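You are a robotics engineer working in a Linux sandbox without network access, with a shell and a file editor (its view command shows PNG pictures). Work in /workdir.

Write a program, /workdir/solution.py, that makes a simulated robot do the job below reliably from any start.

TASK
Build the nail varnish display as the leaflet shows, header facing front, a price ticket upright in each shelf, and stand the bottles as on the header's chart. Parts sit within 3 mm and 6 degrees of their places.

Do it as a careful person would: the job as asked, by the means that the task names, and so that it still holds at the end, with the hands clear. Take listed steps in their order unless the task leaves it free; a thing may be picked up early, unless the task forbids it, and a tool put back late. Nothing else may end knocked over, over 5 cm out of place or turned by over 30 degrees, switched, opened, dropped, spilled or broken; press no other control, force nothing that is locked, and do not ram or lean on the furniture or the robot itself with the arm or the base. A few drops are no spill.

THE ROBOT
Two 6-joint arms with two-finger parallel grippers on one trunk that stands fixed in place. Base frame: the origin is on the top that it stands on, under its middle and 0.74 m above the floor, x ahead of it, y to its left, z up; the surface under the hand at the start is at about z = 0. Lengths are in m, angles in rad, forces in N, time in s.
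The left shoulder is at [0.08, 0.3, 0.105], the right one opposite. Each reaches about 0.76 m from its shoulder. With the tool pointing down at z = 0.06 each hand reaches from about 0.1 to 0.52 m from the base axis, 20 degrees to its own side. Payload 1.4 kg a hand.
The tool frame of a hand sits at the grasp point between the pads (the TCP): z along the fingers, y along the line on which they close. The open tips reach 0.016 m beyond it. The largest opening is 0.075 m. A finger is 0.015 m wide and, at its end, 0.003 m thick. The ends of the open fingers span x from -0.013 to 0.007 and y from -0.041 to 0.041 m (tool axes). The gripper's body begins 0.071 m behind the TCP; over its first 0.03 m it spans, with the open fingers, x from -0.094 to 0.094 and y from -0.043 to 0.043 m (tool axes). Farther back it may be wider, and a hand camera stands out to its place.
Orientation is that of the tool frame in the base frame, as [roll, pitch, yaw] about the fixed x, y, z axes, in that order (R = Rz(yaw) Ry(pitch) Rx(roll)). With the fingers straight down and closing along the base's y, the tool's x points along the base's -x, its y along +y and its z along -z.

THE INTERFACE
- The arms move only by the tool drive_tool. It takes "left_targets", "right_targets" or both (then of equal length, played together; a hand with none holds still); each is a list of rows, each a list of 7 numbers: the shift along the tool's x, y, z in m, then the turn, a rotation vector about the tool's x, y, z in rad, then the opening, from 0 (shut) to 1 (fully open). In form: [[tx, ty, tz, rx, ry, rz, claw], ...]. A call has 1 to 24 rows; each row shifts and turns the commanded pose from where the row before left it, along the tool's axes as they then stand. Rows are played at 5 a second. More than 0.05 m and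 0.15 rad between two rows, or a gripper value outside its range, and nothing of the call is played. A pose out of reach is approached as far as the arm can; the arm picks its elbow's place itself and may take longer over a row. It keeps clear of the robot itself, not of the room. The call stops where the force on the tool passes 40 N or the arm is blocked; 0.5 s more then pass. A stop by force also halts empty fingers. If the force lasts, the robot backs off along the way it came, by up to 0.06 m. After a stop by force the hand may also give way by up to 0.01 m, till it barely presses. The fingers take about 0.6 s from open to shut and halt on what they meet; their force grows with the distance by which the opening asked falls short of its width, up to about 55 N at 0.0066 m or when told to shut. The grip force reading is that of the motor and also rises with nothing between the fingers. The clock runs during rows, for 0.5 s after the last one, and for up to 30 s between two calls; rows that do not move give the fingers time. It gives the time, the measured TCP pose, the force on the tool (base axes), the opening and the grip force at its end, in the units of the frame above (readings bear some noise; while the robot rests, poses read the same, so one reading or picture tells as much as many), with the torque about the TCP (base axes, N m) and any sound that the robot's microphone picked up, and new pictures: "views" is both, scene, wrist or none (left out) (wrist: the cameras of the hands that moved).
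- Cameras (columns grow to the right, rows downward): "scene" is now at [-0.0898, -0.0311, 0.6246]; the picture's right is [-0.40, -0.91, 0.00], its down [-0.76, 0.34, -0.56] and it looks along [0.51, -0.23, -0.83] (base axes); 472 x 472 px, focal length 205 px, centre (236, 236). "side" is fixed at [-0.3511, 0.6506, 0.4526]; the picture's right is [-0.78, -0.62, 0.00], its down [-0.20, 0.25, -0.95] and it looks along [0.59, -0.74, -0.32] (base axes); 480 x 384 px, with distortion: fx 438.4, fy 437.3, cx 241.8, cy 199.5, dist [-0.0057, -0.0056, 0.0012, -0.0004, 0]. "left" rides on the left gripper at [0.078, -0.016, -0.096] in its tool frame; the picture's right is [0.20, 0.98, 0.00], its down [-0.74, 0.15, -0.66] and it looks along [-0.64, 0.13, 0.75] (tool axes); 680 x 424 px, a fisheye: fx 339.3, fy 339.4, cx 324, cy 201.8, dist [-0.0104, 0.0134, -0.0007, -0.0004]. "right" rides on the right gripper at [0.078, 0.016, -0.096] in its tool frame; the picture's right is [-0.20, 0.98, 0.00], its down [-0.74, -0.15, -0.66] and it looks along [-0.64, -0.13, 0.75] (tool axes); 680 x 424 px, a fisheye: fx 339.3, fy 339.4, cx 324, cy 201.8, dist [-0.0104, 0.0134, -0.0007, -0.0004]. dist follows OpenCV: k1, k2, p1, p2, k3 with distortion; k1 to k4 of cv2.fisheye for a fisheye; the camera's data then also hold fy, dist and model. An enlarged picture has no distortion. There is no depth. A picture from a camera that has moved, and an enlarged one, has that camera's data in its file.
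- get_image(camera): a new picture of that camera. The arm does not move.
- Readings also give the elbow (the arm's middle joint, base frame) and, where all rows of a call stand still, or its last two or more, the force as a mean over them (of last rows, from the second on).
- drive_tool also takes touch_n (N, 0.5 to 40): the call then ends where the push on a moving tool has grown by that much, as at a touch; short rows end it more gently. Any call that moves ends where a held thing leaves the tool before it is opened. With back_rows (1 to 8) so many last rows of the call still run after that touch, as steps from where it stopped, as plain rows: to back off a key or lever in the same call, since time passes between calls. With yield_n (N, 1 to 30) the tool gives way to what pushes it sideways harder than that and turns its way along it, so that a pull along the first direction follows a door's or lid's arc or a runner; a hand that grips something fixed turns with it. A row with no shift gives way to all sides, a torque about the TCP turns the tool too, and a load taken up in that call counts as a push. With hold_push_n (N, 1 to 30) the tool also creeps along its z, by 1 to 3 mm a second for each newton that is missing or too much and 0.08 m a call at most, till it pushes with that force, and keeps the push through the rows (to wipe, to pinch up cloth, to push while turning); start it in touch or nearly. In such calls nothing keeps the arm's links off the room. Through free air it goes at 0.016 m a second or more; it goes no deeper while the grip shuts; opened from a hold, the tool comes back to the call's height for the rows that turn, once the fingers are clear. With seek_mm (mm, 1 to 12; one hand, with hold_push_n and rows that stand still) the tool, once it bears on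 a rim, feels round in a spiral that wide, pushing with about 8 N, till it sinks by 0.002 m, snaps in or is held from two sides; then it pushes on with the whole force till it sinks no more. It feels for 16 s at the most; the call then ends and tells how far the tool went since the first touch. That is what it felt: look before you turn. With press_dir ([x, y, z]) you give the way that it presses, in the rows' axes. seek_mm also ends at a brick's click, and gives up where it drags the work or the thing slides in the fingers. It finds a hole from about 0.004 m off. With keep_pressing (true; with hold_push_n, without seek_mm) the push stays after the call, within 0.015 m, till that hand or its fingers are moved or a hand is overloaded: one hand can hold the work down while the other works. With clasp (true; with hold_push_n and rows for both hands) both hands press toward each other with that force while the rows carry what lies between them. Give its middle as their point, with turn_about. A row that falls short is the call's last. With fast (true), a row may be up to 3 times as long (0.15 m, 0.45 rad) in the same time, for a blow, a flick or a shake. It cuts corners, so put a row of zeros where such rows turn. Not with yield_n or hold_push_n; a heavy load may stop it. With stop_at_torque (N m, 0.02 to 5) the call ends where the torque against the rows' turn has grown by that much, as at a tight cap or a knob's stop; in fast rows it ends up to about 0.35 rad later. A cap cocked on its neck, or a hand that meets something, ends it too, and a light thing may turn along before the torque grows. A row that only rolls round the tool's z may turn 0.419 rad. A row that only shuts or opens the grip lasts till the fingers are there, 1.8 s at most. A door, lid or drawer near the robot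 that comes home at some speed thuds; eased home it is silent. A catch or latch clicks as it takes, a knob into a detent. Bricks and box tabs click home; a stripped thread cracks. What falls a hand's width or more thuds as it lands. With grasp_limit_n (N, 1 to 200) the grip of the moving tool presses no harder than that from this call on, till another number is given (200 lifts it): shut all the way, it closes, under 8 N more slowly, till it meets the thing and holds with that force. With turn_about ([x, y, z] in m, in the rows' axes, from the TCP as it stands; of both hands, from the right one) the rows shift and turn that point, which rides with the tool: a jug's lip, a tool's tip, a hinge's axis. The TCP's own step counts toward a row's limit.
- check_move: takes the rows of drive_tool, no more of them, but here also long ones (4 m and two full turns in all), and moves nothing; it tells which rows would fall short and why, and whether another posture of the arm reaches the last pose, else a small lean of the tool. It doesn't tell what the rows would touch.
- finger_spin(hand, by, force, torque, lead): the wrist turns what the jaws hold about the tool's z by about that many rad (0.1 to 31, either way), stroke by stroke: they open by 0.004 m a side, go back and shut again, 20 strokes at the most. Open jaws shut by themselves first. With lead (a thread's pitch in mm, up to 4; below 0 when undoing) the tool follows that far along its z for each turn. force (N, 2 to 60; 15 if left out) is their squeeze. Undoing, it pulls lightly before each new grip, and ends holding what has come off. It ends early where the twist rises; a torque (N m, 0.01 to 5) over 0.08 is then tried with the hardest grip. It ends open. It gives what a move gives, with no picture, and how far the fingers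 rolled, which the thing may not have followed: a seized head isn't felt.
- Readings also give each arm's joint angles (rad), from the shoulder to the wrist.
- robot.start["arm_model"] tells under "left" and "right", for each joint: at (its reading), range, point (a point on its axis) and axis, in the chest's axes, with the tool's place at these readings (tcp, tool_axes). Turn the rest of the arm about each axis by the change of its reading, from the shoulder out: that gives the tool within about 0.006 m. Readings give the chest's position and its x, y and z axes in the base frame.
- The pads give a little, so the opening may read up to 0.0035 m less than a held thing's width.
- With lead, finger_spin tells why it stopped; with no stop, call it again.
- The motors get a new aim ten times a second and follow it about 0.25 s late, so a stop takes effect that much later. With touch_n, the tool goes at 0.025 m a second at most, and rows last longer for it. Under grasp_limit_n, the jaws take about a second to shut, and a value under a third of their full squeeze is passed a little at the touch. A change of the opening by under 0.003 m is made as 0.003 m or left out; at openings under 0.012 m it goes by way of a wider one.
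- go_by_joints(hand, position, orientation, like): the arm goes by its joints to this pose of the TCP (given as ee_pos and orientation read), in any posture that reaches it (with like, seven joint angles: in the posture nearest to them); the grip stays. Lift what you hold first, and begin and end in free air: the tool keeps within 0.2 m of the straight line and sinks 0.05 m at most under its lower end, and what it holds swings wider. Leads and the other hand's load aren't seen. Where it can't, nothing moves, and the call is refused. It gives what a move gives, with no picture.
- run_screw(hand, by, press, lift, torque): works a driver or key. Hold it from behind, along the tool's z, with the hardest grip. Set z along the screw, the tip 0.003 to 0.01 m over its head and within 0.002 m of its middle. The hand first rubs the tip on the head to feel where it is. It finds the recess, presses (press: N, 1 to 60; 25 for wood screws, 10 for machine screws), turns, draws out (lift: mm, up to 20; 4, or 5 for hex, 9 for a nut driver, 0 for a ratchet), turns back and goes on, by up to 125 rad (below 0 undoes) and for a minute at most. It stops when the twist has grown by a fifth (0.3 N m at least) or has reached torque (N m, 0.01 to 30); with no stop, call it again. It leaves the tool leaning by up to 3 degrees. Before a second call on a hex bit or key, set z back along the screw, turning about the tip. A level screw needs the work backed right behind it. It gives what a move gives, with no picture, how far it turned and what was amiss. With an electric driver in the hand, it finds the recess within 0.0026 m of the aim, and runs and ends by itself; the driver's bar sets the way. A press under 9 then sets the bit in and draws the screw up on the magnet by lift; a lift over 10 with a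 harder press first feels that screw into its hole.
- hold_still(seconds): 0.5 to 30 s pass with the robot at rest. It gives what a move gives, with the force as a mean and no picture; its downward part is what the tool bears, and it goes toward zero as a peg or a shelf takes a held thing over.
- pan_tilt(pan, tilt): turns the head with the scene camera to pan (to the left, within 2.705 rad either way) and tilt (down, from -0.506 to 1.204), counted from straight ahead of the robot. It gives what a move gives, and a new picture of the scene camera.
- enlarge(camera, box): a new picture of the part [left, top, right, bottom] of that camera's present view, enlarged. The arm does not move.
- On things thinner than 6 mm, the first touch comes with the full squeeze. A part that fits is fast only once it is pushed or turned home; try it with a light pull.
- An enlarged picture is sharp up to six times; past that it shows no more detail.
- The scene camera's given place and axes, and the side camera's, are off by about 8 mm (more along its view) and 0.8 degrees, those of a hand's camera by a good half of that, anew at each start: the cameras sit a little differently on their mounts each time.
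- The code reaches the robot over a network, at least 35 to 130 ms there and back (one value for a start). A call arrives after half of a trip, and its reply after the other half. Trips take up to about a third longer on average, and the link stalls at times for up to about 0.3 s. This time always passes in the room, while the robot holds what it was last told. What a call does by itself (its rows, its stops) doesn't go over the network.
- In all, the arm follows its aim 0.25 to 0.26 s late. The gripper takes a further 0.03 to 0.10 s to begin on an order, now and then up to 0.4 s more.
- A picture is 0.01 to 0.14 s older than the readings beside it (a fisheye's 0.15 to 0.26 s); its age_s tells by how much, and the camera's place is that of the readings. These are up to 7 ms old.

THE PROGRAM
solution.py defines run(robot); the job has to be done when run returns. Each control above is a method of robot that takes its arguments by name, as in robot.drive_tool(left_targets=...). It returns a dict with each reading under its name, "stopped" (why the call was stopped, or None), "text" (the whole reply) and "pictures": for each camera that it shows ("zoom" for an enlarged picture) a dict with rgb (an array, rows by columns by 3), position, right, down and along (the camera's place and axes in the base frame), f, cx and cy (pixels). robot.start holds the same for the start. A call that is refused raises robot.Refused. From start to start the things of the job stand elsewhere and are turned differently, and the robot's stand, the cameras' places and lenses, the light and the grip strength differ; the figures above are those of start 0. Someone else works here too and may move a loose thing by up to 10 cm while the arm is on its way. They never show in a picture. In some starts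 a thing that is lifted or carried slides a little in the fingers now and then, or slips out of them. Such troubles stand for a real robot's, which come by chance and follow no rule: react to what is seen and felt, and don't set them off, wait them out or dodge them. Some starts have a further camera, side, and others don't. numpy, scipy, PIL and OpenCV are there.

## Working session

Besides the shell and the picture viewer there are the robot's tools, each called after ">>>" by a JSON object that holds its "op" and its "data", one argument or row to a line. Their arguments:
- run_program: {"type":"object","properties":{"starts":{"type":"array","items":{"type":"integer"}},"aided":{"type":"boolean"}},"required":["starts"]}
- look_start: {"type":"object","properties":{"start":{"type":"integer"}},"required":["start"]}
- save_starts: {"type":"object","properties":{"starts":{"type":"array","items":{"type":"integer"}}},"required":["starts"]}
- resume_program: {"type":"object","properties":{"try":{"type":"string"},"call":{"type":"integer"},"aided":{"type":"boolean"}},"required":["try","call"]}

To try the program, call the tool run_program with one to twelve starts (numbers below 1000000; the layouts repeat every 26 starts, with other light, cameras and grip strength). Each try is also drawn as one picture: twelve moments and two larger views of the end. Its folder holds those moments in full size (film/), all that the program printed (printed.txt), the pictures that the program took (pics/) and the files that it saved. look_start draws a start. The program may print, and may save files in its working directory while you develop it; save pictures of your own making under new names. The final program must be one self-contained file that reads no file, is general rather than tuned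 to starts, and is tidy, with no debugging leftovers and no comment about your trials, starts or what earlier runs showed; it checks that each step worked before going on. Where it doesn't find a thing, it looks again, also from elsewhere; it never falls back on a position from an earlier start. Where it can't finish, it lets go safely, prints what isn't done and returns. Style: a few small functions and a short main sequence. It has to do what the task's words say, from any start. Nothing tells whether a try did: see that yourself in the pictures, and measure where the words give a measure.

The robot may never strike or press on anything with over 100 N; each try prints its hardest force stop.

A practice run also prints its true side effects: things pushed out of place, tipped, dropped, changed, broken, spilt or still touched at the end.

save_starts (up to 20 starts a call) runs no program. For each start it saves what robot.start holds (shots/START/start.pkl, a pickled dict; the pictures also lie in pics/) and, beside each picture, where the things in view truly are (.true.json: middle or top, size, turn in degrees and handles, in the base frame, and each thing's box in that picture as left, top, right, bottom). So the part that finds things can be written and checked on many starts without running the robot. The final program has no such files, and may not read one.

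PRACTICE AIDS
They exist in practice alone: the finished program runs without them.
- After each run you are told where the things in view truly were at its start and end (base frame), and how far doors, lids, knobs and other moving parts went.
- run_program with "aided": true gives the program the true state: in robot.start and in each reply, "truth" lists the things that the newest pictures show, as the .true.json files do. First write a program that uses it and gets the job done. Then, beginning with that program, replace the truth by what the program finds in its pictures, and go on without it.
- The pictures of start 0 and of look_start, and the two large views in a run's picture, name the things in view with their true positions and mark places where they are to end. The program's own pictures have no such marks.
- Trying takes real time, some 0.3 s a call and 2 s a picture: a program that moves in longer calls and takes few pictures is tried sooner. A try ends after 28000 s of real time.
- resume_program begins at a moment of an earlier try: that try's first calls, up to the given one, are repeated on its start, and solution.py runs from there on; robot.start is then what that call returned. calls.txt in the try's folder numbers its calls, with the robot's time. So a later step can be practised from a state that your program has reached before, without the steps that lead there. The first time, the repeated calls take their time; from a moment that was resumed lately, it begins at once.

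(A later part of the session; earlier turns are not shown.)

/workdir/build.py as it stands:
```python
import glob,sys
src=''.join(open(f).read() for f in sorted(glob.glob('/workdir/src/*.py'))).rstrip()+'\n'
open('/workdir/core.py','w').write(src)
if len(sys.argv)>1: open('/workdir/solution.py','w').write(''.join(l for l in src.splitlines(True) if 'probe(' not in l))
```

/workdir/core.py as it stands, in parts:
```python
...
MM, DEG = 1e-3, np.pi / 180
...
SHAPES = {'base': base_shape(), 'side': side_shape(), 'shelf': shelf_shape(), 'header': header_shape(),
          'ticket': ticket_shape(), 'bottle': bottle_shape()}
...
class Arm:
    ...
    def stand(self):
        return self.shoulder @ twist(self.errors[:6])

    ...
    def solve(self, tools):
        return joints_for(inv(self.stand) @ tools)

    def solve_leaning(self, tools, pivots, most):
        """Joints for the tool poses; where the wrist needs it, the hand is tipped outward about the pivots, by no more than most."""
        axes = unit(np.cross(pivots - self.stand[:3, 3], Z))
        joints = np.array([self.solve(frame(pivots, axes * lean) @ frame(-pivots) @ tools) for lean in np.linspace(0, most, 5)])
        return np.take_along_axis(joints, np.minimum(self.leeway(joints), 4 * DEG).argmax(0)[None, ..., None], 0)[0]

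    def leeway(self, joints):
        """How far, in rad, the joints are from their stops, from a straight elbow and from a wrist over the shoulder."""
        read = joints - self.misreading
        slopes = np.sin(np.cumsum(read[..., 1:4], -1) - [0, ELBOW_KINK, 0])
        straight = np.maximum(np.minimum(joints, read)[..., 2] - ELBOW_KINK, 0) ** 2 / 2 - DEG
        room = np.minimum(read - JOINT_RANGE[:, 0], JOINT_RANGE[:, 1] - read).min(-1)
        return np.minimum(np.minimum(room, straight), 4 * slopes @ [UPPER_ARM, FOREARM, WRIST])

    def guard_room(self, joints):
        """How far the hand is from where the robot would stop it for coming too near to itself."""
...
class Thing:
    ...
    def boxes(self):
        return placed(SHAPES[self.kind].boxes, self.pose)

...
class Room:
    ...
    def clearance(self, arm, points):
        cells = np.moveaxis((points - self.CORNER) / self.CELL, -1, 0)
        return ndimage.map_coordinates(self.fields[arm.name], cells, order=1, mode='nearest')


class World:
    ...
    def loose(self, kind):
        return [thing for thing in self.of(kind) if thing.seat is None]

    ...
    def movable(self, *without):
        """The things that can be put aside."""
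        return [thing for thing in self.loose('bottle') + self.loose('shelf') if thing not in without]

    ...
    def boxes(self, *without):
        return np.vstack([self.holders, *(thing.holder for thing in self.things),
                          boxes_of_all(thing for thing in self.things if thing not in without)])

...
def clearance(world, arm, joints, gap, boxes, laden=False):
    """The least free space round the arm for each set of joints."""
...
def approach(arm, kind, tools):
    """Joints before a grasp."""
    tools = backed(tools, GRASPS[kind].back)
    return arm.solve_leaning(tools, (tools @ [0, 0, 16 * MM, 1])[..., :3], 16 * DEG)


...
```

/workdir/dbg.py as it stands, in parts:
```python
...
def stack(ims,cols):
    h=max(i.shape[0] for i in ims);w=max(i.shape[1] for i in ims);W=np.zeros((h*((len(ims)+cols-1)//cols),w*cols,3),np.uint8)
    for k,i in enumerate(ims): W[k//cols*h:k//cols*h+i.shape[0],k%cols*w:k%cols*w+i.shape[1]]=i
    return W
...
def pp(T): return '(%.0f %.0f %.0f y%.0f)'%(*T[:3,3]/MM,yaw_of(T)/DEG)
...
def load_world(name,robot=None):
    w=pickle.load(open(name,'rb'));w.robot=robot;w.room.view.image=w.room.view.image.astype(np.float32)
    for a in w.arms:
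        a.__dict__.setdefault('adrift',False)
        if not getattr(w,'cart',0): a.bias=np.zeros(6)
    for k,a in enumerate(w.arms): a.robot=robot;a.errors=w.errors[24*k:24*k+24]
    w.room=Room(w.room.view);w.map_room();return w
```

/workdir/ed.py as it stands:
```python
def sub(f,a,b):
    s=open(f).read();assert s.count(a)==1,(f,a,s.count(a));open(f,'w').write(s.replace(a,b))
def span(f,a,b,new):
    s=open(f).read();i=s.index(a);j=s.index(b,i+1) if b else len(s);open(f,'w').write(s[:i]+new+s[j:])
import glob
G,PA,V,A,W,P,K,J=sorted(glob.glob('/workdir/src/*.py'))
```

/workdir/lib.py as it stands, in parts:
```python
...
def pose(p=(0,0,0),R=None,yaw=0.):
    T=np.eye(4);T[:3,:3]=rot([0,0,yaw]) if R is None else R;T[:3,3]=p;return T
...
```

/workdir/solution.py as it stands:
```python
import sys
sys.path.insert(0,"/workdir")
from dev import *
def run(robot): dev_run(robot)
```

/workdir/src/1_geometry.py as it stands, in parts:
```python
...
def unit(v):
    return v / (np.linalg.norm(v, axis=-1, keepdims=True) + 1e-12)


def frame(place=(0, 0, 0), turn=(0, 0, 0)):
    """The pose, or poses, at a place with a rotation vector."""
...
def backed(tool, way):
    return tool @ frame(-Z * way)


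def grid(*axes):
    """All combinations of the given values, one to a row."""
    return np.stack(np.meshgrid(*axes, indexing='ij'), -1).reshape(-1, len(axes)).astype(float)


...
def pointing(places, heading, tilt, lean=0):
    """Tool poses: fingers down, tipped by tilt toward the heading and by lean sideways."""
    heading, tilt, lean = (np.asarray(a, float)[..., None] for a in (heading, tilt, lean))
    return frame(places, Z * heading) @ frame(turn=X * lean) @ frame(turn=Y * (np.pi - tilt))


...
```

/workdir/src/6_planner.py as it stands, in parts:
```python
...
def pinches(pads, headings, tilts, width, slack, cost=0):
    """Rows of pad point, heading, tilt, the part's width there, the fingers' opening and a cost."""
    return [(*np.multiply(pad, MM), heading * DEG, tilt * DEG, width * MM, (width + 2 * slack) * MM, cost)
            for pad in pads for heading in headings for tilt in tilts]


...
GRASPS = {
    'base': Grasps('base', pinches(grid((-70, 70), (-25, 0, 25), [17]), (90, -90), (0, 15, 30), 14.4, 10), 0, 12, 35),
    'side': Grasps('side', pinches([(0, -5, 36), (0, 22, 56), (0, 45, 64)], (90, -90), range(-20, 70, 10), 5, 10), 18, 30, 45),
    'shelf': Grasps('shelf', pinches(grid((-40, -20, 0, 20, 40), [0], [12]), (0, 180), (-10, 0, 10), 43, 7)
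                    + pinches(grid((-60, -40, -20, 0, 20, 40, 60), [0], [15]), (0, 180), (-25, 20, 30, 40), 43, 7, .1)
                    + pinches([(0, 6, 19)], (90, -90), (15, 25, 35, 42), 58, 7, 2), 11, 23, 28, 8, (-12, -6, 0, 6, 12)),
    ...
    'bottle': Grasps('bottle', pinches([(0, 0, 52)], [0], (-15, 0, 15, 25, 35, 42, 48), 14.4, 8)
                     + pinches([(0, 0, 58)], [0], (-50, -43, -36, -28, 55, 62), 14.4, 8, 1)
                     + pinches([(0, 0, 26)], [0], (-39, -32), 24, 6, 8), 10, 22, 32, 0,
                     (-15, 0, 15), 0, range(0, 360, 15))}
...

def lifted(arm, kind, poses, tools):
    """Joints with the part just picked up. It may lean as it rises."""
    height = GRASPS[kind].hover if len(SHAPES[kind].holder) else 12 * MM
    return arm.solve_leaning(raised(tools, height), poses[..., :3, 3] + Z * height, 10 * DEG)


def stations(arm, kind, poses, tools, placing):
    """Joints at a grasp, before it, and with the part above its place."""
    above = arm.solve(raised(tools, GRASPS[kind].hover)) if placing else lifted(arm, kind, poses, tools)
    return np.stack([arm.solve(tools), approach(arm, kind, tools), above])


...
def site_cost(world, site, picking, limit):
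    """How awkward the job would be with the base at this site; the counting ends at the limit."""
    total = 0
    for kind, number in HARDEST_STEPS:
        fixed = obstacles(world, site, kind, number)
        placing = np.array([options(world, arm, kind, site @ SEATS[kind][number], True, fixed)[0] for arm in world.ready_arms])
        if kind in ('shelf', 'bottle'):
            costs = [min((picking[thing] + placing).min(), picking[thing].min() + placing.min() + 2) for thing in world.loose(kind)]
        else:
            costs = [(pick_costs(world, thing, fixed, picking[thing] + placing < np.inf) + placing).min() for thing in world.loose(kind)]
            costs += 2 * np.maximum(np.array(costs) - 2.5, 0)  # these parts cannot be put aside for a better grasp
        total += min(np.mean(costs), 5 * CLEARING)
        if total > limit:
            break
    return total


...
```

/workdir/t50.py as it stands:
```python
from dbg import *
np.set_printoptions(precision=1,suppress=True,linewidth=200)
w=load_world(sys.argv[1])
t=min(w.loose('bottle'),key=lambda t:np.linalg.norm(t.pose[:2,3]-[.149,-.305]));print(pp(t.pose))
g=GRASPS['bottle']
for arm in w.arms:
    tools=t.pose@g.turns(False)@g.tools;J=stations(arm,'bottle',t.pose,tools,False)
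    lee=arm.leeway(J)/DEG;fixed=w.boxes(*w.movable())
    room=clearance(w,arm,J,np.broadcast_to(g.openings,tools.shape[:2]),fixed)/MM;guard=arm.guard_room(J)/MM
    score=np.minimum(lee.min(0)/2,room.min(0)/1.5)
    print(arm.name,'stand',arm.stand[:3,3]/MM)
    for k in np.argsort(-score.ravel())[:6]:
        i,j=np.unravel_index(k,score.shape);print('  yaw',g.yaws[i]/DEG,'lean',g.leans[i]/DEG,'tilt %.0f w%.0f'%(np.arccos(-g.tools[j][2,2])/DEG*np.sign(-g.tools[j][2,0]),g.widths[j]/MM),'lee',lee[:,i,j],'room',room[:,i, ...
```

```bash
cd /workdir; cat > t51.py <<'E'
from dbg import *
np.set_printoptions(precision=1,suppress=True,linewidth=200)
for f in sys.argv[1:]:
  w=load_world(f)
  t=min(w.loose('bottle'),key=lambda t:np.linalg.norm(t.pose[:2,3]-[.06,-.3]));print(f,pp(t.pose))
  arm=w.arms[1];fixed=w.boxes(*w.movable())
  for z,dx,wd in ((58,0,14),(52,0,14),(48,0,14),(52,2,14),(52,4,14),(26,0,24),(18,0,24),(18,4,24),(26,4,24)):
    G=grid(range(-180,180,10),range(-60,0,3),range(-24,25,8))
    pad=frame(t.pose[:3,3]+Z*z*MM,Z*G[:,:1]*DEG)@np.r_[dx*MM,0,0,1]
    tools=backed(pointing(pad[:,:3],G[:,0]*DEG,G[:,1]*DEG,G[:,2]*DEG),8*MM)
    J=np.stack([arm.solve(tools),approach(arm,'bottle',tools)])
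    lee=arm.leeway(J)/DEG;guard=arm.guard_room(J)/MM
    score=np.where(lee.min(0)>2,guard.min(0),-99)
    for m in (abs(G[:,2])<1,abs(G[:,2])<17):
        k=np.argmax(np.where(m,score,-100));print(z,dx,G[k],'lee',lee[:,k],'guard',guard[:,k],'room',clearance(w,arm,J[:,k],.03,fixed)/MM,J[0,k]/DEG)
E
export OMP_NUM_THREADS=1; python3 t51.py real/5.pkl
```

```text
real/5.pkl (137 -304 -1 y-143)
58 0 [ 30. -54.   0.] lee [3.6 2.1] guard [-0.  1.] room [-33.5   3. ] [ 18.4  23.2 125.1  85.5  -9.3  -7.6]
58 0 [  0. -48.  16.] lee [3.1 2.3] guard [ 3.6 14.3] room [ 6.  51.8] [ -6.8  21.  123.5  86.    5.3 -17. ]
52 0 [ 40. -60.   0.] lee [4.2 2.4] guard [1.4 0.7] room [-37.7   0.6] [ 25.6  28.8 125.8  84.9 -12.5  -8.2]
52 0 [-20. -54. -16.] lee [2.5 2. ] guard [ 6.9 16.6] room [ 5.5 48.3] [-10.3  27.4 122.4  86.6  -1.6  18.1]
48 0 [ 20. -60.   0.] lee [3.  2.2] guard [1.5 3.8] room [-7.  15.3] [ 12.1  31.6 122.5  86.1  -7.   -4.7]
48 0 [ 10. -57.  16.] lee [2.4 2. ] guard [ 9.4 19.4] room [-3.1 38.1] [  1.8  30.6 121.8  86.7   1.4 -18.5]
52 2 [ 30. -57.   0.] lee [3.8 2.6] guard [1.4 2.8] room [-17.7  11.3] [ 18.7  27.4 124.2  85.3  -9.5  -7. ]
52 2 [ 10. -51.  16.] lee [3.2 2.8] guard [ 8. 19.] room [ 9.7 53. ] [  0.5  24.9 122.7  85.9   2.3 -19. ]
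52 4 [ 30. -57.   0.] lee [3.6 2.5] guard [2.6 3.5] room [-6.8 13.9] [ 18.8  27.7 123.6  85.5  -9.4  -6.9]
52 4 [ 10. -51.  16.] lee [3.  2.7] guard [ 9.8 20.1] room [ 8.7 52. ] [  0.6  25.3 122.1  86.1   2.4 -19. ]
26 0 [ 60. -48.   0.] lee [16.4  9.1] guard [3.4 8.1] room [-74.6 -26.6] [ 38.3  17.8 135.5  72.7 -15.7 -15.8]
26 0 [ 20. -60.  16.] lee [6.1 4.5] guard [20.2 24.7] room [-29.7   2.3] [  9.1  36.8 122.1  83.   -1.8 -19.9]
18 0 [ 60. -48.   0.] lee [18.5 11. ] guard [6.4 7.6] room [-53.9 -31.9] [ 38.3  19.4 135.9  70.6 -15.7 -15.8]
18 0 [ 20. -60.  16.] lee [7.7 4.4] guard [21.  28.4] room [-37.7  -9.3] [  9.1  38.3 122.1  81.4  -1.8 -19.9]
18 4 [ 60. -45.   0.] lee [18.9 11.4] guard [7.5 8.7] room [-41.4 -26. ] [ 38.2  16.7 136.1  70.2 -15.  -16.7]
18 4 [ 30. -51.  16.] lee [11.1  4.1] guard [23.2 35.2] room [-23.8  -4.4] [ 13.9  29.8 125.4  78.   -2.9 -23.2]
26 4 [ 50. -39.   0.] lee [17.4 10. ] guard [4.8 7.7] room [-65.9 -27.7] [ 30.4  10.7 135.2  71.7 -11.9 -16.3]
26 4 [ 20. -60.  16.] lee [5.6 4.1] guard [22.2 27.1] room [-29.7   1.2] [  9.3  37.3 121.   83.5  -1.6 -19.8]
```

```bash
cd /workdir; python3 - <<'E'
from ed import *
sub(P,"""pinches([(0, 0, 58)], [0], (-50, -43, -36, -28, 55, 62), 14.4, 8, 1)
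""","""pinches([(0, 0, 58)], [0], (-43, -36, -28, 55, 62), 14.4, 8, 1)
                     + pinches([(-1, 0, 53)], [0], (-54, -50, -45), 14.4, 8, 2)
""")
span(P,"def lifted(","def stations(",'''def lifted(arm, kind, poses, tools):
    """Joints with the part just picked up. It may lean as it rises, and it draws back from the arm's stand."""
    out = (poses - arm.stand)[..., :3, 3] * [1, 1, 0]
    shift = unit(out) * np.clip(.115 - np.linalg.norm(out, axis=-1, keepdims=True), 0, 8 * MM)
    shift += Z * (GRASPS[kind].hover if len(SHAPES[kind].holder) else 12 * MM)
    return arm.solve_leaning(frame(shift) @ tools, poses[..., :3, 3] + shift, 10 * DEG)


''')
sub(P,"""            costs = [min((picking[thing] + placing).min(), picking[thing].min() + placing.min() + 2) for thing in world.loose(kind)]""",
"""            costs = [min((picking[thing] + placing).min(), min(picking[thing].min(), 2) + placing.min() + 2) for thing in world.loose(kind)]""")
E
sed -i 's/pinches(\[(-1, 0, 53)\]/pinches([(1, 0, 53)]/' src/6_planner.py; python3 build.py;export OMP_NUM_THREADS=1; python3 t50.py runs/041_start213/w85.pkl | tail -6;  python3 t50.py real/5.pkl | tail -6; cat t5.py | head -40
```

```text
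  yaw [180.] lean [15.] tilt -45 w14 lee [6.  5.1 4.7] room [12.8 53.5  5.7] guard [ 3.8 13.5  1.4] [ 18.2  18.3 126.5  82.5  -4.7 -25.3]
  yaw [120.] lean [-15.] tilt -45 w14 lee [5.1 4.7 5. ] room [22.5 60.6 15.7] guard [ 9.5 15.1  3.9] [ -8.8  20.  124.1  83.4  -2.   19.2]
  yaw [105.] lean [-15.] tilt -36 w14 lee [6.9 4.5 4.6] room [ 4.1 46.1 11. ] guard [ 1.  11.5  2.8] [-15.6  10.2 127.4  81.6   0.1  25.2]
  yaw [120.] lean [-15.] tilt -36 w14 lee [6.8 4.5 4.6] room [13.1 54.8 20.2] guard [ 3.3 13.7  5. ] [ -6.5  10.8 126.6  81.7  -3.5  20.5]
  yaw [165.] lean [15.] tilt -36 w14 lee [6.8 4.4 4.6] room [ 7.6 49.4 14.4] guard [ 1.9 12.4  3.6] [  6.1  10.5 127.   81.7   0.8 -23.3]
  yaw [105.] lean [-15.] tilt -45 w14 lee [5.5 4.8 4.2] room [22.5 65.1 18.5] guard [ 6.9 17.2  4.6] [-18.3  19.2 125.2  83.    1.9  23. ]
  yaw [165.] lean [15.] tilt -45 w14 lee [5.4 4.6 4. ] room [10.3 54.9  2.2] guard [ 2.6 13.7  0.6] [  7.   18.2 125.4  83.7  -0.3 -21.6]
  yaw [135.] lean [-15.] tilt -54 w14 lee [2.5 1.9 3.3] room [-0.5 50.7 -1.4] guard [ 5.  13.1 -0.4] [ -2.8  26.9 122.1  86.6  -4.6  14.8]
  yaw [105.] lean [-15.] tilt -45 w14 lee [5.6 4.6 4.2] room [ 4.9 49.  -3.2] guard [ 1.2 12.2 -0.8] [-20.4  17.9 125.9  83.5   2.1  22.5]
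  yaw [150.] lean [15.] tilt -54 w14 lee [2.4 1.9 3.2] room [ 2.4 48.6 -4.1] guard [ 7.4 16.9 -0.8] [ -0.7  26.9 122.2  86.7   2.4 -17.1]
  yaw [120.] lean [-15.] tilt -45 w14 lee [5.2 4.5 4.9] room [15.7 48.7 -5. ] guard [ 3.9 12.2 -1.2] [-10.7  18.6 124.9  83.9  -1.7  18.8]
  yaw [120.] lean [-15.] tilt -54 w14 lee [2.5 2.  3.3] room [ 7.3 52.1 -6. ] guard [ 6.6 15.8 -1.5] [-12.7  26.8 122.4  86.6  -0.4  17.7]
from dbg import *
from types import SimpleNamespace as NS
# dry run of calibrate with a fake robot (no pictures)
class Fake:
    def __init__(s,w): s.w=w;s.rows=0
    def check_move(s,**k): return dict(text="")
    def drive_tool(s,**k):
        n=[x for x in k if 'targets' in x][0];name=n.split('_')[0];a=[a for a in s.w.arms if a.name==name][0];R=np.array(k[n]);s.rows+=len(R)
        assert np.linalg.norm(R[:,:3],axis=1).max()<.05 and np.linalg.norm(R[:,3:6],axis=1).max()<.15,(np.linalg.norm(R[:,:3],axis=1).max(),np.linalg.norm(R[:,3:6],axis=1).max())
        T=a.aim
        for r in R: T=T@twist(r[:6])
        return {name+"_ee_pos":T[:3,3],name+'_orientation':Rotation.from_matrix(T[:3,:3]).as_euler('xyz'),name+'_finger_gap':a.opening,name+'_force':[0,0,0],'stopped':None,'text':''}
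if __name__=='__main__':
  for f in sys.argv[1:]:
    w=load_world(f);r=Fake(w)
    for a in w.arms: a.robot=r;a.play([a.aimed]*0+list(between(a.aimed,PARKED,.01)))
    def look(arm): print('   ',arm.name,(arm.joints/DEG).round(),r.rows,'%.1f'%(time.time()-t0));return None,{w.base:NS(quality=1)}
    w.look=look;t0=time.time()
    for a in w.arms[::-1]:
        try: calibrate(w,a)
        except Trouble as e: print(e)
```

```bash
cd /workdir; sed -i 's/keepdims=True), 0, 8 \* MM)/keepdims=True), 0, 14 * MM)/' src/6_planner.py; python3 build.py;export OMP_NUM_THREADS=1; python3 t50.py real/5.pkl | tail -6; (timeout 560 python3 dry.py 5 3 > d1.txt 2>&1 &  timeout 560 python3 dry.py 21 2 > d2.txt 2>&1; wait); cat d1.txt d2.txt | cut -c1-400
```

```text
  yaw [105.] lean [-15.] tilt -45 w14 lee [5.6 4.6 4.9] room [ 4.9 49.   8.5] guard [ 1.2 12.2  2.1] [-20.4  17.9 125.9  83.5   2.1  22.5]
  yaw [165.] lean [15.] tilt -45 w14 lee [5.4 4.6 4.8] room [10.3 54.9 13.9] guard [ 2.6 13.7  3.5] [  7.   18.2 125.4  83.7  -0.3 -21.6]
  yaw [120.] lean [-15.] tilt -45 w14 lee [5.2 4.5 4.6] room [15.7 48.7 19.4] guard [ 3.9 12.2  4.8] [-10.7  18.6 124.9  83.9  -1.7  18.8]
  yaw [165.] lean [15.] tilt -50 w14 lee [3.9 3.2 4.3] room [13.6 60.7  7.6] guard [ 4.1 17.   1.9] [  8.3  22.7 124.1  85.2  -1.2 -20.7]
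  yaw [105.] lean [-15.] tilt -50 w14 lee [4.2 3.4 4.5] room [10.9 61.7  2.3] guard [ 2.7 15.4  0.6] [-21.7  22.4 124.7  84.9   3.   21.5]
  yaw [120.] lean [-15.] tilt -50 w14 lee [3.7 3.1 4.1] room [13.6 60.2 13.2] guard [ 5.5 15.3  3.3] [-11.8  23.2 123.5  85.4  -1.   18.2]
5 ok (261 -105 0 y-10) moves 19 rows 3554 221+13s ['base None right 3.1', 'bottle 7 right 9.7'] []
3 ok (328 134 0 y-108) moves 21 rows 3860 131+16s ['shelf None left 2.0', 'base None left 2.6', 'shelf None left 1.7'] []
21 ok (400 -157 0 y-128) moves 19 rows 3632 155+14s ['base None right 3.5'] []
2 ok  moves 19 rows 3631 21+12s ['bottle None right 4.4', 'header 0 left 4.6', 'bottle 8 right 7.9'] []
```

>>> {"op": "run_program", "data": {
  "starts": [211,213,215,229,217,218,219,220],
  "aided": true
}}

```text
start 211: the program ran to its end; ended at 1821 s after 1120 calls; force stops 0; side effects: none; picture: runs/042_start211/film.png
truly, at the start (base frame, m): black display base middle [0.373, 0.11, 0.013], turned -89.0 degrees; purple stepped side middle [0.423, -0.054, 0.062], turned -95.0 degrees; purple stepped side middle [0.418, -0.11, 0.062], turned -95.0 degrees; white shelf bar middle [0.188, 0.299, 0.008], turned 101.0 degrees; white shelf bar middle [0.292, 0.339, 0.008], turned -81.0 degrees; white shelf bar middle [0.384, 0.344, 0.008], turned -101.0 degrees; pink header card middle [0.524, 0.29, 0.074], turned -113.0 degrees; yellow price ticket middle [0.402, -0.248, 0.023], turned -51.0 degrees; yellow price ticket middle [0.441, -0.217, 0.023], turned -51.0 degrees; yellow price ticket middle [0.48, -0.185, 0.023], turned -51.0 degrees; red nail varnish middle [0.194, -0.09, 0.033], turned -106.0 degrees; pink nail varnish middle [0.157, -0.028, 0.033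], turned 135.0 degrees; orange nail varnish middle [0.254, -0.282, 0.033], turned -112.0 degrees; yellow nail varnish middle [0.193, 0.032, 0.033], turned -105.0 degrees; green nail varnish middle [0.265, -0.02, 0.033], turned -108.0 degrees; teal nail varnish middle [0.196, -0.154, 0.033], turned -100.0 degrees
truly, at the end (base frame, m): black display base middle [0.341, 0.121, 0.013], turned -104.0 degrees; purple stepped side middle [0.359, 0.189, 0.063], turned -104.0 degrees; purple stepped side middle [0.324, 0.053, 0.063], turned -104.0 degrees; white shelf bar middle [0.377, 0.112, 0.095], turned -104.0 degrees; white shelf bar middle [0.288, 0.135, 0.039], turned -104.0 degrees; white shelf bar middle [0.332, 0.124, 0.067], turned -104.0 degrees; pink header card middle [0.408, 0.104, 0.159], turned -104.0 degrees; yellow price ticket middle [0.318, 0.128, 0.081], turned 76.0 degrees; yellow price ticket middle [0.36, 0.115, 0.109], turned 76.0 degrees; yellow price ticket middle [0.274, 0.139, 0.053], turned 76.0 degrees; red nail varnish middle [0.304, 0.172, 0.069], turned -56.0 degrees; pink nail varnish middle [0.294, 0.134, 0.069], turned -157.0 degrees; orange nail varnish middle [0.285, 0.096, 0.069], turned -41.0 degrees; yellow nail varnish middle [0.349, 0.162, 0.097], turned -6.0 degrees; green nail varnish middle [0.339, 0.122, 0.097], turned -88.0 degrees; teal nail varnish middle [0.329, 0.084, 0.097], turned -24.0 degrees

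start 213: the program ran to its end; ended at 1554 s after 1009 calls; force stops 0; side effects: none; picture: runs/042_start213/film.png
truly, at the start (base frame, m): black display base middle [0.252, -0.122, 0.013], turned 11.0 degrees; purple stepped side middle [0.416, -0.271, 0.062], turned -98.0 degrees; purple stepped side middle [0.409, -0.327, 0.062], turned -98.0 degrees; white shelf bar middle [0.203, 0.163, 0.008], turned 110.0 degrees; white shelf bar middle [0.487, -0.079, 0.008], turned 144.0 degrees; white shelf bar middle [0.353, 0.158, 0.008], turned -73.0 degrees; pink header card middle [0.521, 0.131, 0.074], turned -75.0 degrees; yellow price ticket middle [0.351, -0.457, 0.023], turned -83.0 degrees; yellow price ticket middle [0.401, -0.451, 0.023], turned -83.0 degrees; yellow price ticket middle [0.45, -0.445, 0.023], turned -83.0 degrees; red nail varnish middle [0.187, -0.359, 0.033], turned -38.0 degrees; pink nail varnish middle [0.149, -0.305, 0.033], turned -90.0 degrees; orange nail varnish middle [0.216, -0.474, 0.033], turned 66.0 degrees; yellow nail varnish middle [0.292, -0.257, 0.033], turned -94.0 degrees; green nail varnish middle [0.222, -0.267, 0.033], turned 91.0 degrees; teal nail varnish middle [0.389, -0.388, 0.033], turned -102.0 degrees
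truly, at the end (base frame, m): black display base middle [0.245, -0.098, 0.013], turned -19.0 degrees; purple stepped side middle [0.179, -0.076, 0.063], turned -19.0 degrees; purple stepped side middle [0.312, -0.12, 0.063], turned -19.0 degrees; white shelf bar middle [0.227, -0.151, 0.039], turned -18.0 degrees; white shelf bar middle [0.257, -0.063, 0.095], turned -19.0 degrees; white shelf bar middle [0.242, -0.107, 0.067], turned -18.0 degrees; pink header card middle [0.268, -0.033, 0.159], turned -19.0 degrees; yellow price ticket middle [0.252, -0.078, 0.109], turned 161.0 degrees; yellow price ticket middle [0.238, -0.122, 0.081], turned -18.0 degrees; yellow price ticket middle [0.223, -0.166, 0.053], turned -18.0 degrees; red nail varnish middle [0.192, -0.133, 0.069], turned 99.0 degrees; pink nail varnish middle [0.229, -0.146, 0.069], turned -158.0 degrees; orange nail varnish middle [0.268, -0.157, 0.069], turned -121.0 degrees; yellow nail varnish middle [0.207, -0.089, 0.097], turned -20.0 degrees; green nail varnish middle [0.245, -0.101, 0.097], turned -159.0 degrees; teal nail varnish middle [0.282, -0.113, 0.097], turned 37.0 degrees

start 215: the program ran to its end; ended at 2235 s after 1369 calls; force stops 0; side effects: display header is still touched; picture: runs/042_start215/film.png
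truly, at the start (base frame, m): black display base middle [0.379, -0.126, 0.013], turned -88.0 degrees; purple stepped side middle [0.427, -0.267, 0.062], turned -90.0 degrees; purple stepped side middle [0.426, -0.323, 0.062], turned -90.0 degrees; white shelf bar middle [0.122, -0.117, 0.008], turned -43.0 degrees; white shelf bar middle [0.169, 0.12, 0.008], turned -172.0 degrees; white shelf bar middle [0.382, 0.127, 0.008], turned 118.0 degrees; pink header card middle [0.528, -0.005, 0.074], turned -92.0 degrees; yellow price ticket middle [0.349, -0.44, 0.023], turned -106.0 degrees; yellow price ticket middle [0.397, -0.453, 0.023], turned -106.0 degrees; yellow price ticket middle [0.446, -0.467, 0.023], turned -106.0 degrees; red nail varnish middle [0.182, -0.34, 0.033], turned -86.0 degrees; pink nail varnish middle [0.313, -0.357, 0.033], turned -64.0 degrees; orange nail varnish middle [0.181, -0.426, 0.033], turned -54.0 degrees; yellow nail varnish middle [0.238, -0.197, 0.033], turned -85.0 degrees; green nail varnish middle [0.271, -0.255, 0.033], turned -97.0 degrees; teal nail varnish middle [0.298, -0.423, 0.033], turned -174.0 degrees
truly, at the end (base frame, m): black display base middle [0.379, -0.126, 0.013], turned -87.0 degrees; purple stepped side middle [0.375, -0.056, 0.063], turned -87.0 degrees; purple stepped side middle [0.382, -0.196, 0.063], turned -87.0 degrees; white shelf bar middle [0.368, -0.127, 0.067], turned -87.0 degrees; white shelf bar middle [0.323, -0.129, 0.039], turned -87.0 degrees; white shelf bar middle [0.414, -0.125, 0.095], turned -87.0 degrees; pink header card middle [0.532, -0.001, 0.114], turned -90.0 degrees; yellow price ticket middle [0.349, -0.44, 0.023], turned -106.0 degrees; yellow price ticket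 middle [0.397, -0.453, 0.023], turned -106.0 degrees; yellow price ticket middle [0.446, -0.467, 0.023], turned -106.0 degrees; red nail varnish middle [0.182, -0.34, 0.033], turned -86.0 degrees; pink nail varnish middle [0.313, -0.357, 0.033], turned -64.0 degrees; orange nail varnish middle [0.181, -0.426, 0.033], turned -54.0 degrees; yellow nail varnish middle [0.238, -0.197, 0.033], turned -85.0 degrees; green nail varnish middle [0.271, -0.255, 0.033], turned -97.0 degrees; teal nail varnish middle [0.298, -0.423, 0.033], turned -174.0 degrees

start 229: the program ran to its end; ended at 1791 s after 1150 calls; force stops 0; side effects: none; picture: runs/042_start229/film.png
truly, at the start (base frame, m): black display base middle [0.411, -0.209, 0.013], turned 72.0 degrees; purple stepped side middle [0.429, -0.371, 0.062], turned -86.0 degrees; purple stepped side middle [0.433, -0.427, 0.062], turned -86.0 degrees; white shelf bar middle [0.225, -0.025, 0.008], turned -87.0 degrees; white shelf bar middle [0.35, 0.091, 0.008], turned -134.0 degrees; white shelf bar middle [0.104, -0.134, 0.008], turned -59.0 degrees; pink header card middle [0.545, 0.011, 0.074], turned -87.0 degrees; yellow price ticket middle [0.38, -0.558, 0.023], turned -72.0 degrees; yellow price ticket middle [0.428, -0.543, 0.023], turned -72.0 degrees; yellow price ticket middle [0.476, -0.528, 0.023], turned -72.0 degrees; red nail varnish middle [0.295, -0.473, 0.033], turned -57.0 degrees; pink nail varnish middle [0.187, -0.373, 0.033], turned -75.0 degrees; orange nail varnish middle [0.224, -0.595, 0.033], turned -75.0 degrees; yellow nail varnish middle [0.251, -0.234, 0.033], turned -58.0 degrees; green nail varnish middle [0.242, -0.361, 0.033], turned 134.0 degrees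; teal nail varnish middle [0.181, -0.52, 0.033], turned -92.0 degrees
truly, at the end (base frame, m): black display base middle [0.409, -0.122, 0.013], turned 7.0 degrees; purple stepped side middle [0.478, -0.113, 0.063], turned 7.0 degrees; purple stepped side middle [0.339, -0.13, 0.063], turned 7.0 degrees; white shelf bar middle [0.415, -0.177, 0.039], turned 7.0 degrees; white shelf bar middle [0.404, -0.085, 0.095], turned 7.0 degrees; white shelf bar middle [0.409, -0.132, 0.067], turned 7.0 degrees; pink header card middle [0.401, -0.053, 0.159], turned 7.0 degrees; yellow price ticket middle [0.412, -0.147, 0.081], turned 7.0 degrees; yellow price ticket middle [0.417, -0.193, 0.052], turned 7.0 degrees; yellow price ticket middle [0.406, -0.1, 0.109], turned 7.0 degrees; red nail varnish middle [0.375, -0.176, 0.069], turned 73.0 degrees; pink nail varnish middle [0.414, -0.171, 0.069], turned 149.0 degrees; orange nail varnish middle [0.454, -0.166, 0.069], turned 52.0 degrees; yellow nail varnish middle [0.369, -0.13, 0.097], turned 39.0 degrees; green nail varnish middle [0.409, -0.126, 0.097], turned -160.0 degrees; teal nail varnish middle [0.448, -0.121, 0.097], turned -54.0 degrees

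start 217: the program ran to its end; ended at 1949 s after 1234 calls; force stops 0; side effects: none; picture: runs/042_start217/film.png
truly, at the start (base frame, m): black display base middle [0.338, -0.215, 0.013], turned -91.0 degrees; purple stepped side middle [0.417, -0.374, 0.062], turned -77.0 degrees; purple stepped side middle [0.429, -0.429, 0.062], turned -77.0 degrees; white shelf bar middle [0.144, -0.075, 0.008], turned 20.0 degrees; white shelf bar middle [0.204, 0.072, 0.008], turned 180.0 degrees; white shelf bar middle [0.365, 0.03, 0.008], turned -84.0 degrees; pink header card middle [0.482, -0.04, 0.074], turned -109.0 degrees; yellow price ticket middle [0.377, -0.555, 0.023], turned -102.0 degrees; yellow price ticket middle [0.426, -0.565, 0.023], turned -102.0 degrees; yellow price ticket middle [0.475, -0.576, 0.023], turned -102.0 degrees; red nail varnish middle [0.312, -0.47, 0.033], turned -93.0 degrees; pink nail varnish middle [0.188, -0.493, 0.033], turned -60.0 degrees; orange nail varnish middle [0.277, -0.619, 0.033], turned -119.0 degrees; yellow nail varnish middle [0.293, -0.349, 0.033], turned -106.0 degrees; green nail varnish middle [0.184, -0.275, 0.033], turned -48.0 degrees; teal nail varnish middle [0.314, -0.572, 0.033], turned -80.0 degrees
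truly, at the end (base frame, m): black display base middle [0.338, -0.215, 0.013], turned -91.0 degrees; purple stepped side middle [0.34, -0.144, 0.063], turned -91.0 degrees; purple stepped side middle [0.337, -0.284, 0.063], turned -91.0 degrees; white shelf bar middle [0.375, -0.215, 0.095], turned -91.0 degrees; white shelf bar middle [0.282, -0.214, 0.039], turned -91.0 degrees; white shelf bar middle [0.328, -0.215, 0.067], turned -91.0 degrees; pink header card middle [0.408, -0.216, 0.159], turned -91.0 degrees; yellow price ticket middle [0.312, -0.213, 0.081], turned 89.0 degrees; yellow price ticket middle [0.267, -0.213, 0.053], turned 89.0 degrees; yellow price ticket middle [0.358, -0.214, 0.109], turned 89.0 degrees; red nail varnish middle [0.29, -0.174, 0.069], turned -33.0 degrees; pink nail varnish middle [0.289, -0.214, 0.069], turned 13.0 degrees; orange nail varnish middle [0.288, -0.253, 0.069], turned -63.0 degrees; yellow nail varnish middle [0.336, -0.174, 0.097], turned -154.0 degrees; green nail varnish middle [0.334, -0.215, 0.097], turned 23.0 degrees; teal nail varnish middle [0.334, -0.255, 0.097], turned 31.0 degrees

start 218: the program ran to its end; ended at 1384 s after 828 calls; force stops 1, the hardest at 40 N; side effects: display header is still touched; picture: runs/042_start218/film.png
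truly, at the start (base frame, m): black display base middle [0.379, 0.096, 0.013], turned -99.0 degrees; purple stepped side middle [0.409, -0.086, 0.062], turned -87.0 degrees; purple stepped side middle [0.411, -0.142, 0.062], turned -87.0 degrees; white shelf bar middle [0.211, 0.105, 0.008], turned -102.0 degrees; white shelf bar middle [0.288, 0.311, 0.008], turned -81.0 degrees; white shelf bar middle [0.409, 0.358, 0.008], turned -89.0 degrees; pink header card middle [0.536, 0.292, 0.074], turned -90.0 degrees; yellow price ticket middle [0.405, -0.21, 0.023], turned -123.0 degrees; yellow price ticket middle [0.446, -0.237, 0.023], turned -123.0 degrees; yellow price ticket middle [0.488, -0.265, 0.023], turned -123.0 degrees; red nail varnish middle [0.196, -0.037, 0.033], turned -97.0 degrees; pink nail varnish middle [0.191, -0.123, 0.033], turned -92.0 degrees; orange nail varnish middle [0.323, -0.341, 0.033], turned -126.0 degrees; yellow nail varnish middle [0.298, -0.068, 0.033], turned -85.0 degrees; green nail varnish middle [0.242, -0.02, 0.033], turned -92.0 degrees; teal nail varnish middle [0.307, -0.197, 0.033], turned 64.0 degrees
truly, at the end (base frame, m): black display base middle [0.4, 0.088, 0.013], turned -86.0 degrees; purple stepped side middle [0.397, 0.155, 0.065], turned -86.0 degrees; purple stepped side middle [0.405, 0.016, 0.063], turned -86.0 degrees; white shelf bar middle [0.345, 0.083, 0.041], turned -86.0 degrees; white shelf bar middle [0.438, 0.087, 0.096], turned -87.0 degrees; white shelf bar middle [0.391, 0.085, 0.069], turned -87.0 degrees; pink header card middle [0.452, 0.235, 0.115], turned -77.0 degrees; yellow price ticket middle [0.405, -0.21, 0.023], turned -123.0 degrees; yellow price ticket middle [0.446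, -0.237, 0.023], turned -123.0 degrees; yellow price ticket middle [0.488, -0.265, 0.023], turned -123.0 degrees; red nail varnish middle [0.196, -0.037, 0.033], turned -97.0 degrees; pink nail varnish middle [0.191, -0.123, 0.033], turned -92.0 degrees; orange nail varnish middle [0.323, -0.341, 0.033], turned -126.0 degrees; yellow nail varnish middle [0.298, -0.068, 0.033], turned -85.0 degrees; green nail varnish middle [0.242, -0.02, 0.033], turned -92.0 degrees; teal nail varnish middle [0.307, -0.197, 0.033], turned 64.0 degrees

start 219: the program ran to its end; ended at 1661 s after 1013 calls; force stops 0; side effects: none; picture: runs/042_start219/film.png
truly, at the start (base frame, m): black display base middle [0.403, -0.223, 0.013], turned -88.0 degrees; purple stepped side middle [0.427, -0.372, 0.062], turned -90.0 degrees; purple stepped side middle [0.427, -0.428, 0.062], turned -90.0 degrees; white shelf bar middle [0.175, -0.132, 0.008], turned -111.0 degrees; white shelf bar middle [0.132, 0.056, 0.008], turned 131.0 degrees; white shelf bar middle [0.376, 0.024, 0.008], turned 55.0 degrees; pink header card middle [0.566, 0.015, 0.074], turned -60.0 degrees; yellow price ticket middle [0.402, -0.562, 0.023], turned -76.0 degrees; yellow price ticket middle [0.45, -0.55, 0.023], turned -76.0 degrees; yellow price ticket middle [0.499, -0.538, 0.023], turned -76.0 degrees; red nail varnish middle [0.282, -0.471, 0.033], turned -86.0 degrees; pink nail varnish middle [0.136, -0.358, 0.033], turned -74.0 degrees; orange nail varnish middle [0.164, -0.57, 0.033], turned -24.0 degrees; yellow nail varnish middle [0.226, -0.277, 0.033], turned -62.0 degrees; green nail varnish middle [0.267, -0.339, 0.033], turned -127.0 degrees; teal nail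 varnish middle [0.318, -0.522, 0.033], turned 62.0 degrees
truly, at the end (base frame, m): black display base middle [0.403, -0.223, 0.013], turned -88.0 degrees; purple stepped side middle [0.401, -0.153, 0.063], turned -88.0 degrees; purple stepped side middle [0.405, -0.293, 0.063], turned -88.0 degrees; white shelf bar middle [0.348, -0.225, 0.039], turned -88.0 degrees; white shelf bar middle [0.44, -0.221, 0.095], turned -88.0 degrees; white shelf bar middle [0.394, -0.224, 0.067], turned -88.0 degrees; pink header card middle [0.473, -0.221, 0.159], turned -88.0 degrees; yellow price ticket middle [0.424, -0.222, 0.109], turned -88.0 degrees; yellow price ticket middle [0.378, -0.224, 0.081], turned 92.0 degrees; yellow price ticket middle [0.333, -0.226, 0.058], turned 92.0 degrees; red nail varnish middle [0.353, -0.185, 0.069], turned -21.0 degrees; pink nail varnish middle [0.354, -0.225, 0.069], turned -167.0 degrees; orange nail varnish middle [0.356, -0.265, 0.069], turned 42.0 degrees; yellow nail varnish middle [0.399, -0.184, 0.097], turned -38.0 degrees; green nail varnish middle [0.4, -0.223, 0.097], turned -71.0 degrees; teal nail varnish middle [0.402, -0.264, 0.097], turned 128.0 degrees

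start 220: the program ran to its end; ended at 1633 s after 1076 calls; force stops 0; side effects: none; picture: runs/042_start220/film.png
truly, at the start (base frame, m): black display base middle [0.385, 0.1, 0.013], turned -13.0 degrees; purple stepped side middle [0.418, -0.086, 0.062], turned -79.0 degrees; purple stepped side middle [0.429, -0.141, 0.062], turned -79.0 degrees; white shelf bar middle [0.156, 0.09, 0.008], turned -111.0 degrees; white shelf bar middle [0.199, 0.383, 0.008], turned 159.0 degrees; white shelf bar middle [0.402, 0.354, 0.008], turned -88.0 degrees; pink header card middle [0.582, 0.251, 0.074], turned -52.0 degrees; yellow price ticket middle [0.39, -0.277, 0.023], turned -62.0 degrees; yellow price ticket middle [0.434, -0.254, 0.023], turned -62.0 degrees; yellow price ticket middle [0.478, -0.231, 0.023], turned -62.0 degrees; red nail varnish middle [0.302, -0.156, 0.033], turned -100.0 degrees; pink nail varnish middle [0.14, -0.059, 0.033], turned -122.0 degrees; orange nail varnish middle [0.156, -0.217, 0.033], turned -63.0 degrees; yellow nail varnish middle [0.321, -0.037, 0.033], turned -78.0 degrees; green nail varnish middle [0.244, -0.04, 0.033], turned -82.0 degrees; teal nail varnish middle [0.317, -0.243, 0.033], turned -112.0 degrees
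truly, at the end (base frame, m): black display base middle [0.385, 0.1, 0.013], turned -13.0 degrees; purple stepped side middle [0.453, 0.084, 0.063], turned -13.0 degrees; purple stepped side middle [0.317, 0.117, 0.063], turned -13.0 degrees; white shelf bar middle [0.372, 0.046, 0.039], turned -13.0 degrees; white shelf bar middle [0.393, 0.136, 0.095], turned -13.0 degrees; white shelf bar middle [0.383, 0.091, 0.067], turned -13.0 degrees; pink header card middle [0.401, 0.171, 0.159], turned -13.0 degrees; yellow price ticket middle [0.368, 0.029, 0.058], turned -11.0 degrees; yellow price ticket middle [0.39, 0.121, 0.109], turned -13.0 degrees; yellow price ticket middle [0.38, 0.076, 0.081], turned -13.0 degrees; red nail varnish middle [0.334, 0.061, 0.069], turned -106.0 degrees; pink nail varnish middle [0.374, 0.052, 0.069], turned -164.0 degrees; orange nail varnish middle [0.413, 0.043, 0.069], turned 26.0 degrees; yellow nail varnish middle [0.346, 0.107, 0.097], turned -70.0 degrees; green nail varnish middle [0.385, 0.097, 0.097], turned -102.0 degrees; teal nail varnish middle [0.424, 0.088, 0.097], turned -94.0 degrees
```

```bash
cd /workdir; cat sumr.py | head -30; OMP_NUM_THREADS=1 python3 sumr.py 042 | cut -c1-700
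```

```text
"""short summary of runs: python3 sumr.py 024"""
import sys,glob,re,collections
for d in sorted(glob.glob('/workdir/runs/%s_*'%sys.argv[1]),key=lambda d:int(d.split('start')[-1])%26):
    try: L=open(d+'/log.txt').read().splitlines()
    except FileNotFoundError: print(d,'no log');continue
    s=int(d.split('start')[-1]);last=[l for l in L if re.match(r' *\d+ +\d+ c',l)][-1].split()
    low=collections.defaultdict(list);k=None;ev=[]
    for l in L:
        p=l.split()
        if len(p)<4: continue
        if p[3]=='MOVE':
            k=p[4][:2]
            if p[5]=='None': ev.append('%s aside-%s'%(p[2],p[4]))
        if p[3]=='lower': low[k].append(p[6]+('' if float(p[4])<4 else '!'))
        if p[3] in('TROUBLE','PRINT','CRASH','STOPPED') or 'LOST' in l or p[3]=='TEXT' and 'stopped' not in l: ev.append(p[2]+' '+(' '.join(p[3:])[:70] if 'LOST' not in l else l[l.index('LOST'):]).replace('TROUBLE in','T').replace('the ',''))
    print('== %d (L%d) real %s sim %s'%(s,s%26,last[0],last[1]),' '.join('%s:%s'%(k,','.join(v)) for k,v in low.items()))
    n=int(sys.argv[2]) if len(sys.argv)>2 else 6
    for e in ev if len(ev)<=n else ev[:n-2]+['... %d more'%(len(ev)-n)]+ev[-2:]: print('    ',e)
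== 211 (L3) real 2279 sim 1821 bo:7,7,7,7,7,7,16,16,7,16 sh:7,7,7,7 si:9,9 he:39 ti:7,12,22
     c74 LOST ticket
     c93 aside-bottle
     c129 aside-base
     c153 aside-shelf
     ... 2 more
     c600 T grab ticket is not where it was
     c605 T grab ticket is not where it was
== 213 (L5) real 2020 sim 1554 si:9,14 sh:7,7,12 he:9 ti:7,7,27 bo:12,7,7,16,16,16,16,7,7
     c91 aside-base
     c448 T grab ticket is not where it was
     c453 T grab ticket is not where it was
     c502 T grab ticket is not where it was
== 215 (L7) real 2990 sim 2235 si:9,14 sh:7,7,12,7 he:46!,61!,46!,46!,62!,46!,76!,46!,58!,46!,58,46!,46!,46!,58!,46!
     c266 aside-shelf
     c618 T place header does not go in
     c885 T place header does not go in
     c1133 T place header does not go in
     c1368 T place header does not go in
     c1369 CRASH Traceback (most recent call last):
== 217 (L9) real 2282 sim 1949 si:9,9 sh:7,7,7 he:46!,46!,44!,44!,14 ti:12,7,7 bo:7,7,7,16,7,21,7,7,7,16,7
     c548 T place header does not go in
     c634 T grab ticket is not where it was
     c641 T grab ticket is not where it was
     c694 T grab ticket is not where it was
     c701 T grab ticket is not where it was
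     c966 T place bottle has slid too far in fingers
== 218 (L10) real 1945 sim 1384 si:19,9 sh:7,12,7 he:20,56!,46!,14,46!,33,46!,19
     c322 LOST shelf
     c322 T grab shelf is not where it was
     c635 T place header does not go in
     c820 T place header does not go in
     ... 3 more
     c827 T place right arm: stopped in row 2 (right hand): force o
     c828 CRASH Traceback (most recent call last):
== 219 (L11) real 1842 sim 1661 si:23,23 sh:7,7,7 he:36 ti:12,12,12 bo:16,7,7,16,7,16,7,7,7
     c102 LOST bottle
== 220 (L12) real 1871 sim 1633 si:9,9 sh:50,7,7 he:25 ti:7,26!,26!,17,7 bo:7,16,21,7,7,12,7,16,7
== 229 (L21) real 2185 sim 1791 si:14,18 sh:7,7,43 he:9 ti:17,17,7 bo:7,25,7,7,7,46!,12,12,7,7
     c90 aside-base
     c405 T grab fingers missed header
     c446 T grab fingers missed header
     c525 T grab ticket is not where it was
     c584 T grab ticket is not where it was
     c645 T grab ticket is not where it was
```

```bash
cd /workdir; for s in 219 220; do echo == $s; sed -n '/MOVE ticket 2/,/MOVE bottle 0/p' runs/042_start$s/log.txt | cut -c1-170 | head -45; done
```

```text
== 219
1171  961 c553 MOVE ticket 2 right 1.6 (512 -537 6 y105) -> (342 -224 36 y-88) pad(0 0 26) w2 tilt 15
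1177  973 c560 look 088 right ti:0.75/0.80 
1189  991 c573 look 089 right ti*:0.74/0.48 
1189  991 c573   gap 1.1 hold 2.5 -0.1 2.3 0.1 -0.3 -0.3
1200 1002 c578 look 090 right ba:0.62/0.24 ti*:0.79/0.49 sh0:0.86/0.71 
1216 1017 c585 look 091 right ba:0.58/0.25 ti*:0.81/0.49 sh0:0.86/0.70 
1225 1025 c589    peck goal 2 0.1 -0.5 7.7 0.6 0.2 -0.1 aside [0. 0.] way -1
1226 1025 c590 look 092 right ba:0.59/0.26 ti*:0.78/0.34 sh0:0.82/0.65 
1226 1025 c590    peck goal 2 -0.2 -0.8 8.1 0.6 0.1 -0.1 aside [0. 0.] way -1
1236 1033 c594    peck goal 2 -0.3 -0.4 3.3 0.1 -0.0 0.2 aside [0.1 0.1] way -1
1241 1036 c596    peck goal -3 1.0 0.5 1.7 0.4 -0.1 0.0 aside [0.1 0.1] way -1
1241 1036 c596   lower 1.7 calls 12
1243 1036 c597 look 093 right ba:0.53/0.23 ti*:0.82/0.34 sh0:0.83/0.65 
1251 1043 c604 look 094 right ba:0.63/0.23 ti2:0.52/0.70 
1251 1043 c604   placed -0.0 0.3 0.2 0.6 -0.2 0.5
1251 1043 c604 CHECKPOINT
1252 1043 c604 MOVE bottle 0 right 0.8 (342 -467 -0 y-135) -> (454 -181 92 y-88) pad(0 0 52) w14 tilt 48
== 220
1177  960 c607 MOVE ticket 2 right 1.5 (402 -275 7 y-62) -> (379 32 36 y-13) pad(0 0 26) w2 tilt 30
1183  972 c614 look 098 right ti:0.66/0.80 bo:0.81/1.00 
1193  986 c625 look 099 right ti*:0.75/0.55 
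1193  986 c625   gap 1.2 hold -0.3 0.6 -1.0 0.0 1.7 -0.0
1199  991 c628 look 100 right ti*:0.69/0.55 sh0:0.85/0.62 
1213 1006 c635 look 101 right ba:0.74/0.07 ti*:0.59/0.59 sh0:0.84/0.66 
1224 1013 c639    peck goal 2 -0.9 -0.2 2.1 0.1 0.1 -0.1 aside [0. 0.] way 1
1229 1016 c641    peck goal -3 -0.1 -0.3 2.0 0.7 -0.4 0.2 aside [0. 0.] way 1
1229 1016 c641   lower 2.0 calls 7
1230 1016 c642 look 102 right ba:0.66/0.06 ti*:0.74/0.33 sh0:0.76/0.61 
1238 1022 c649 look 103 right ba:0.69/0.11 ti2:0.48/0.71 
1238 1022 c649   placed 0.5 -1.7 1.2 0.1 0.1 0.1
1238 1022 c649 CHECKPOINT
1239 1022 c649 MOVE bottle 0 right 0.9 (203 -149 -0 y-119) -> (367 154 92 y-14) pad(0 0 52) w14 tilt 48
```

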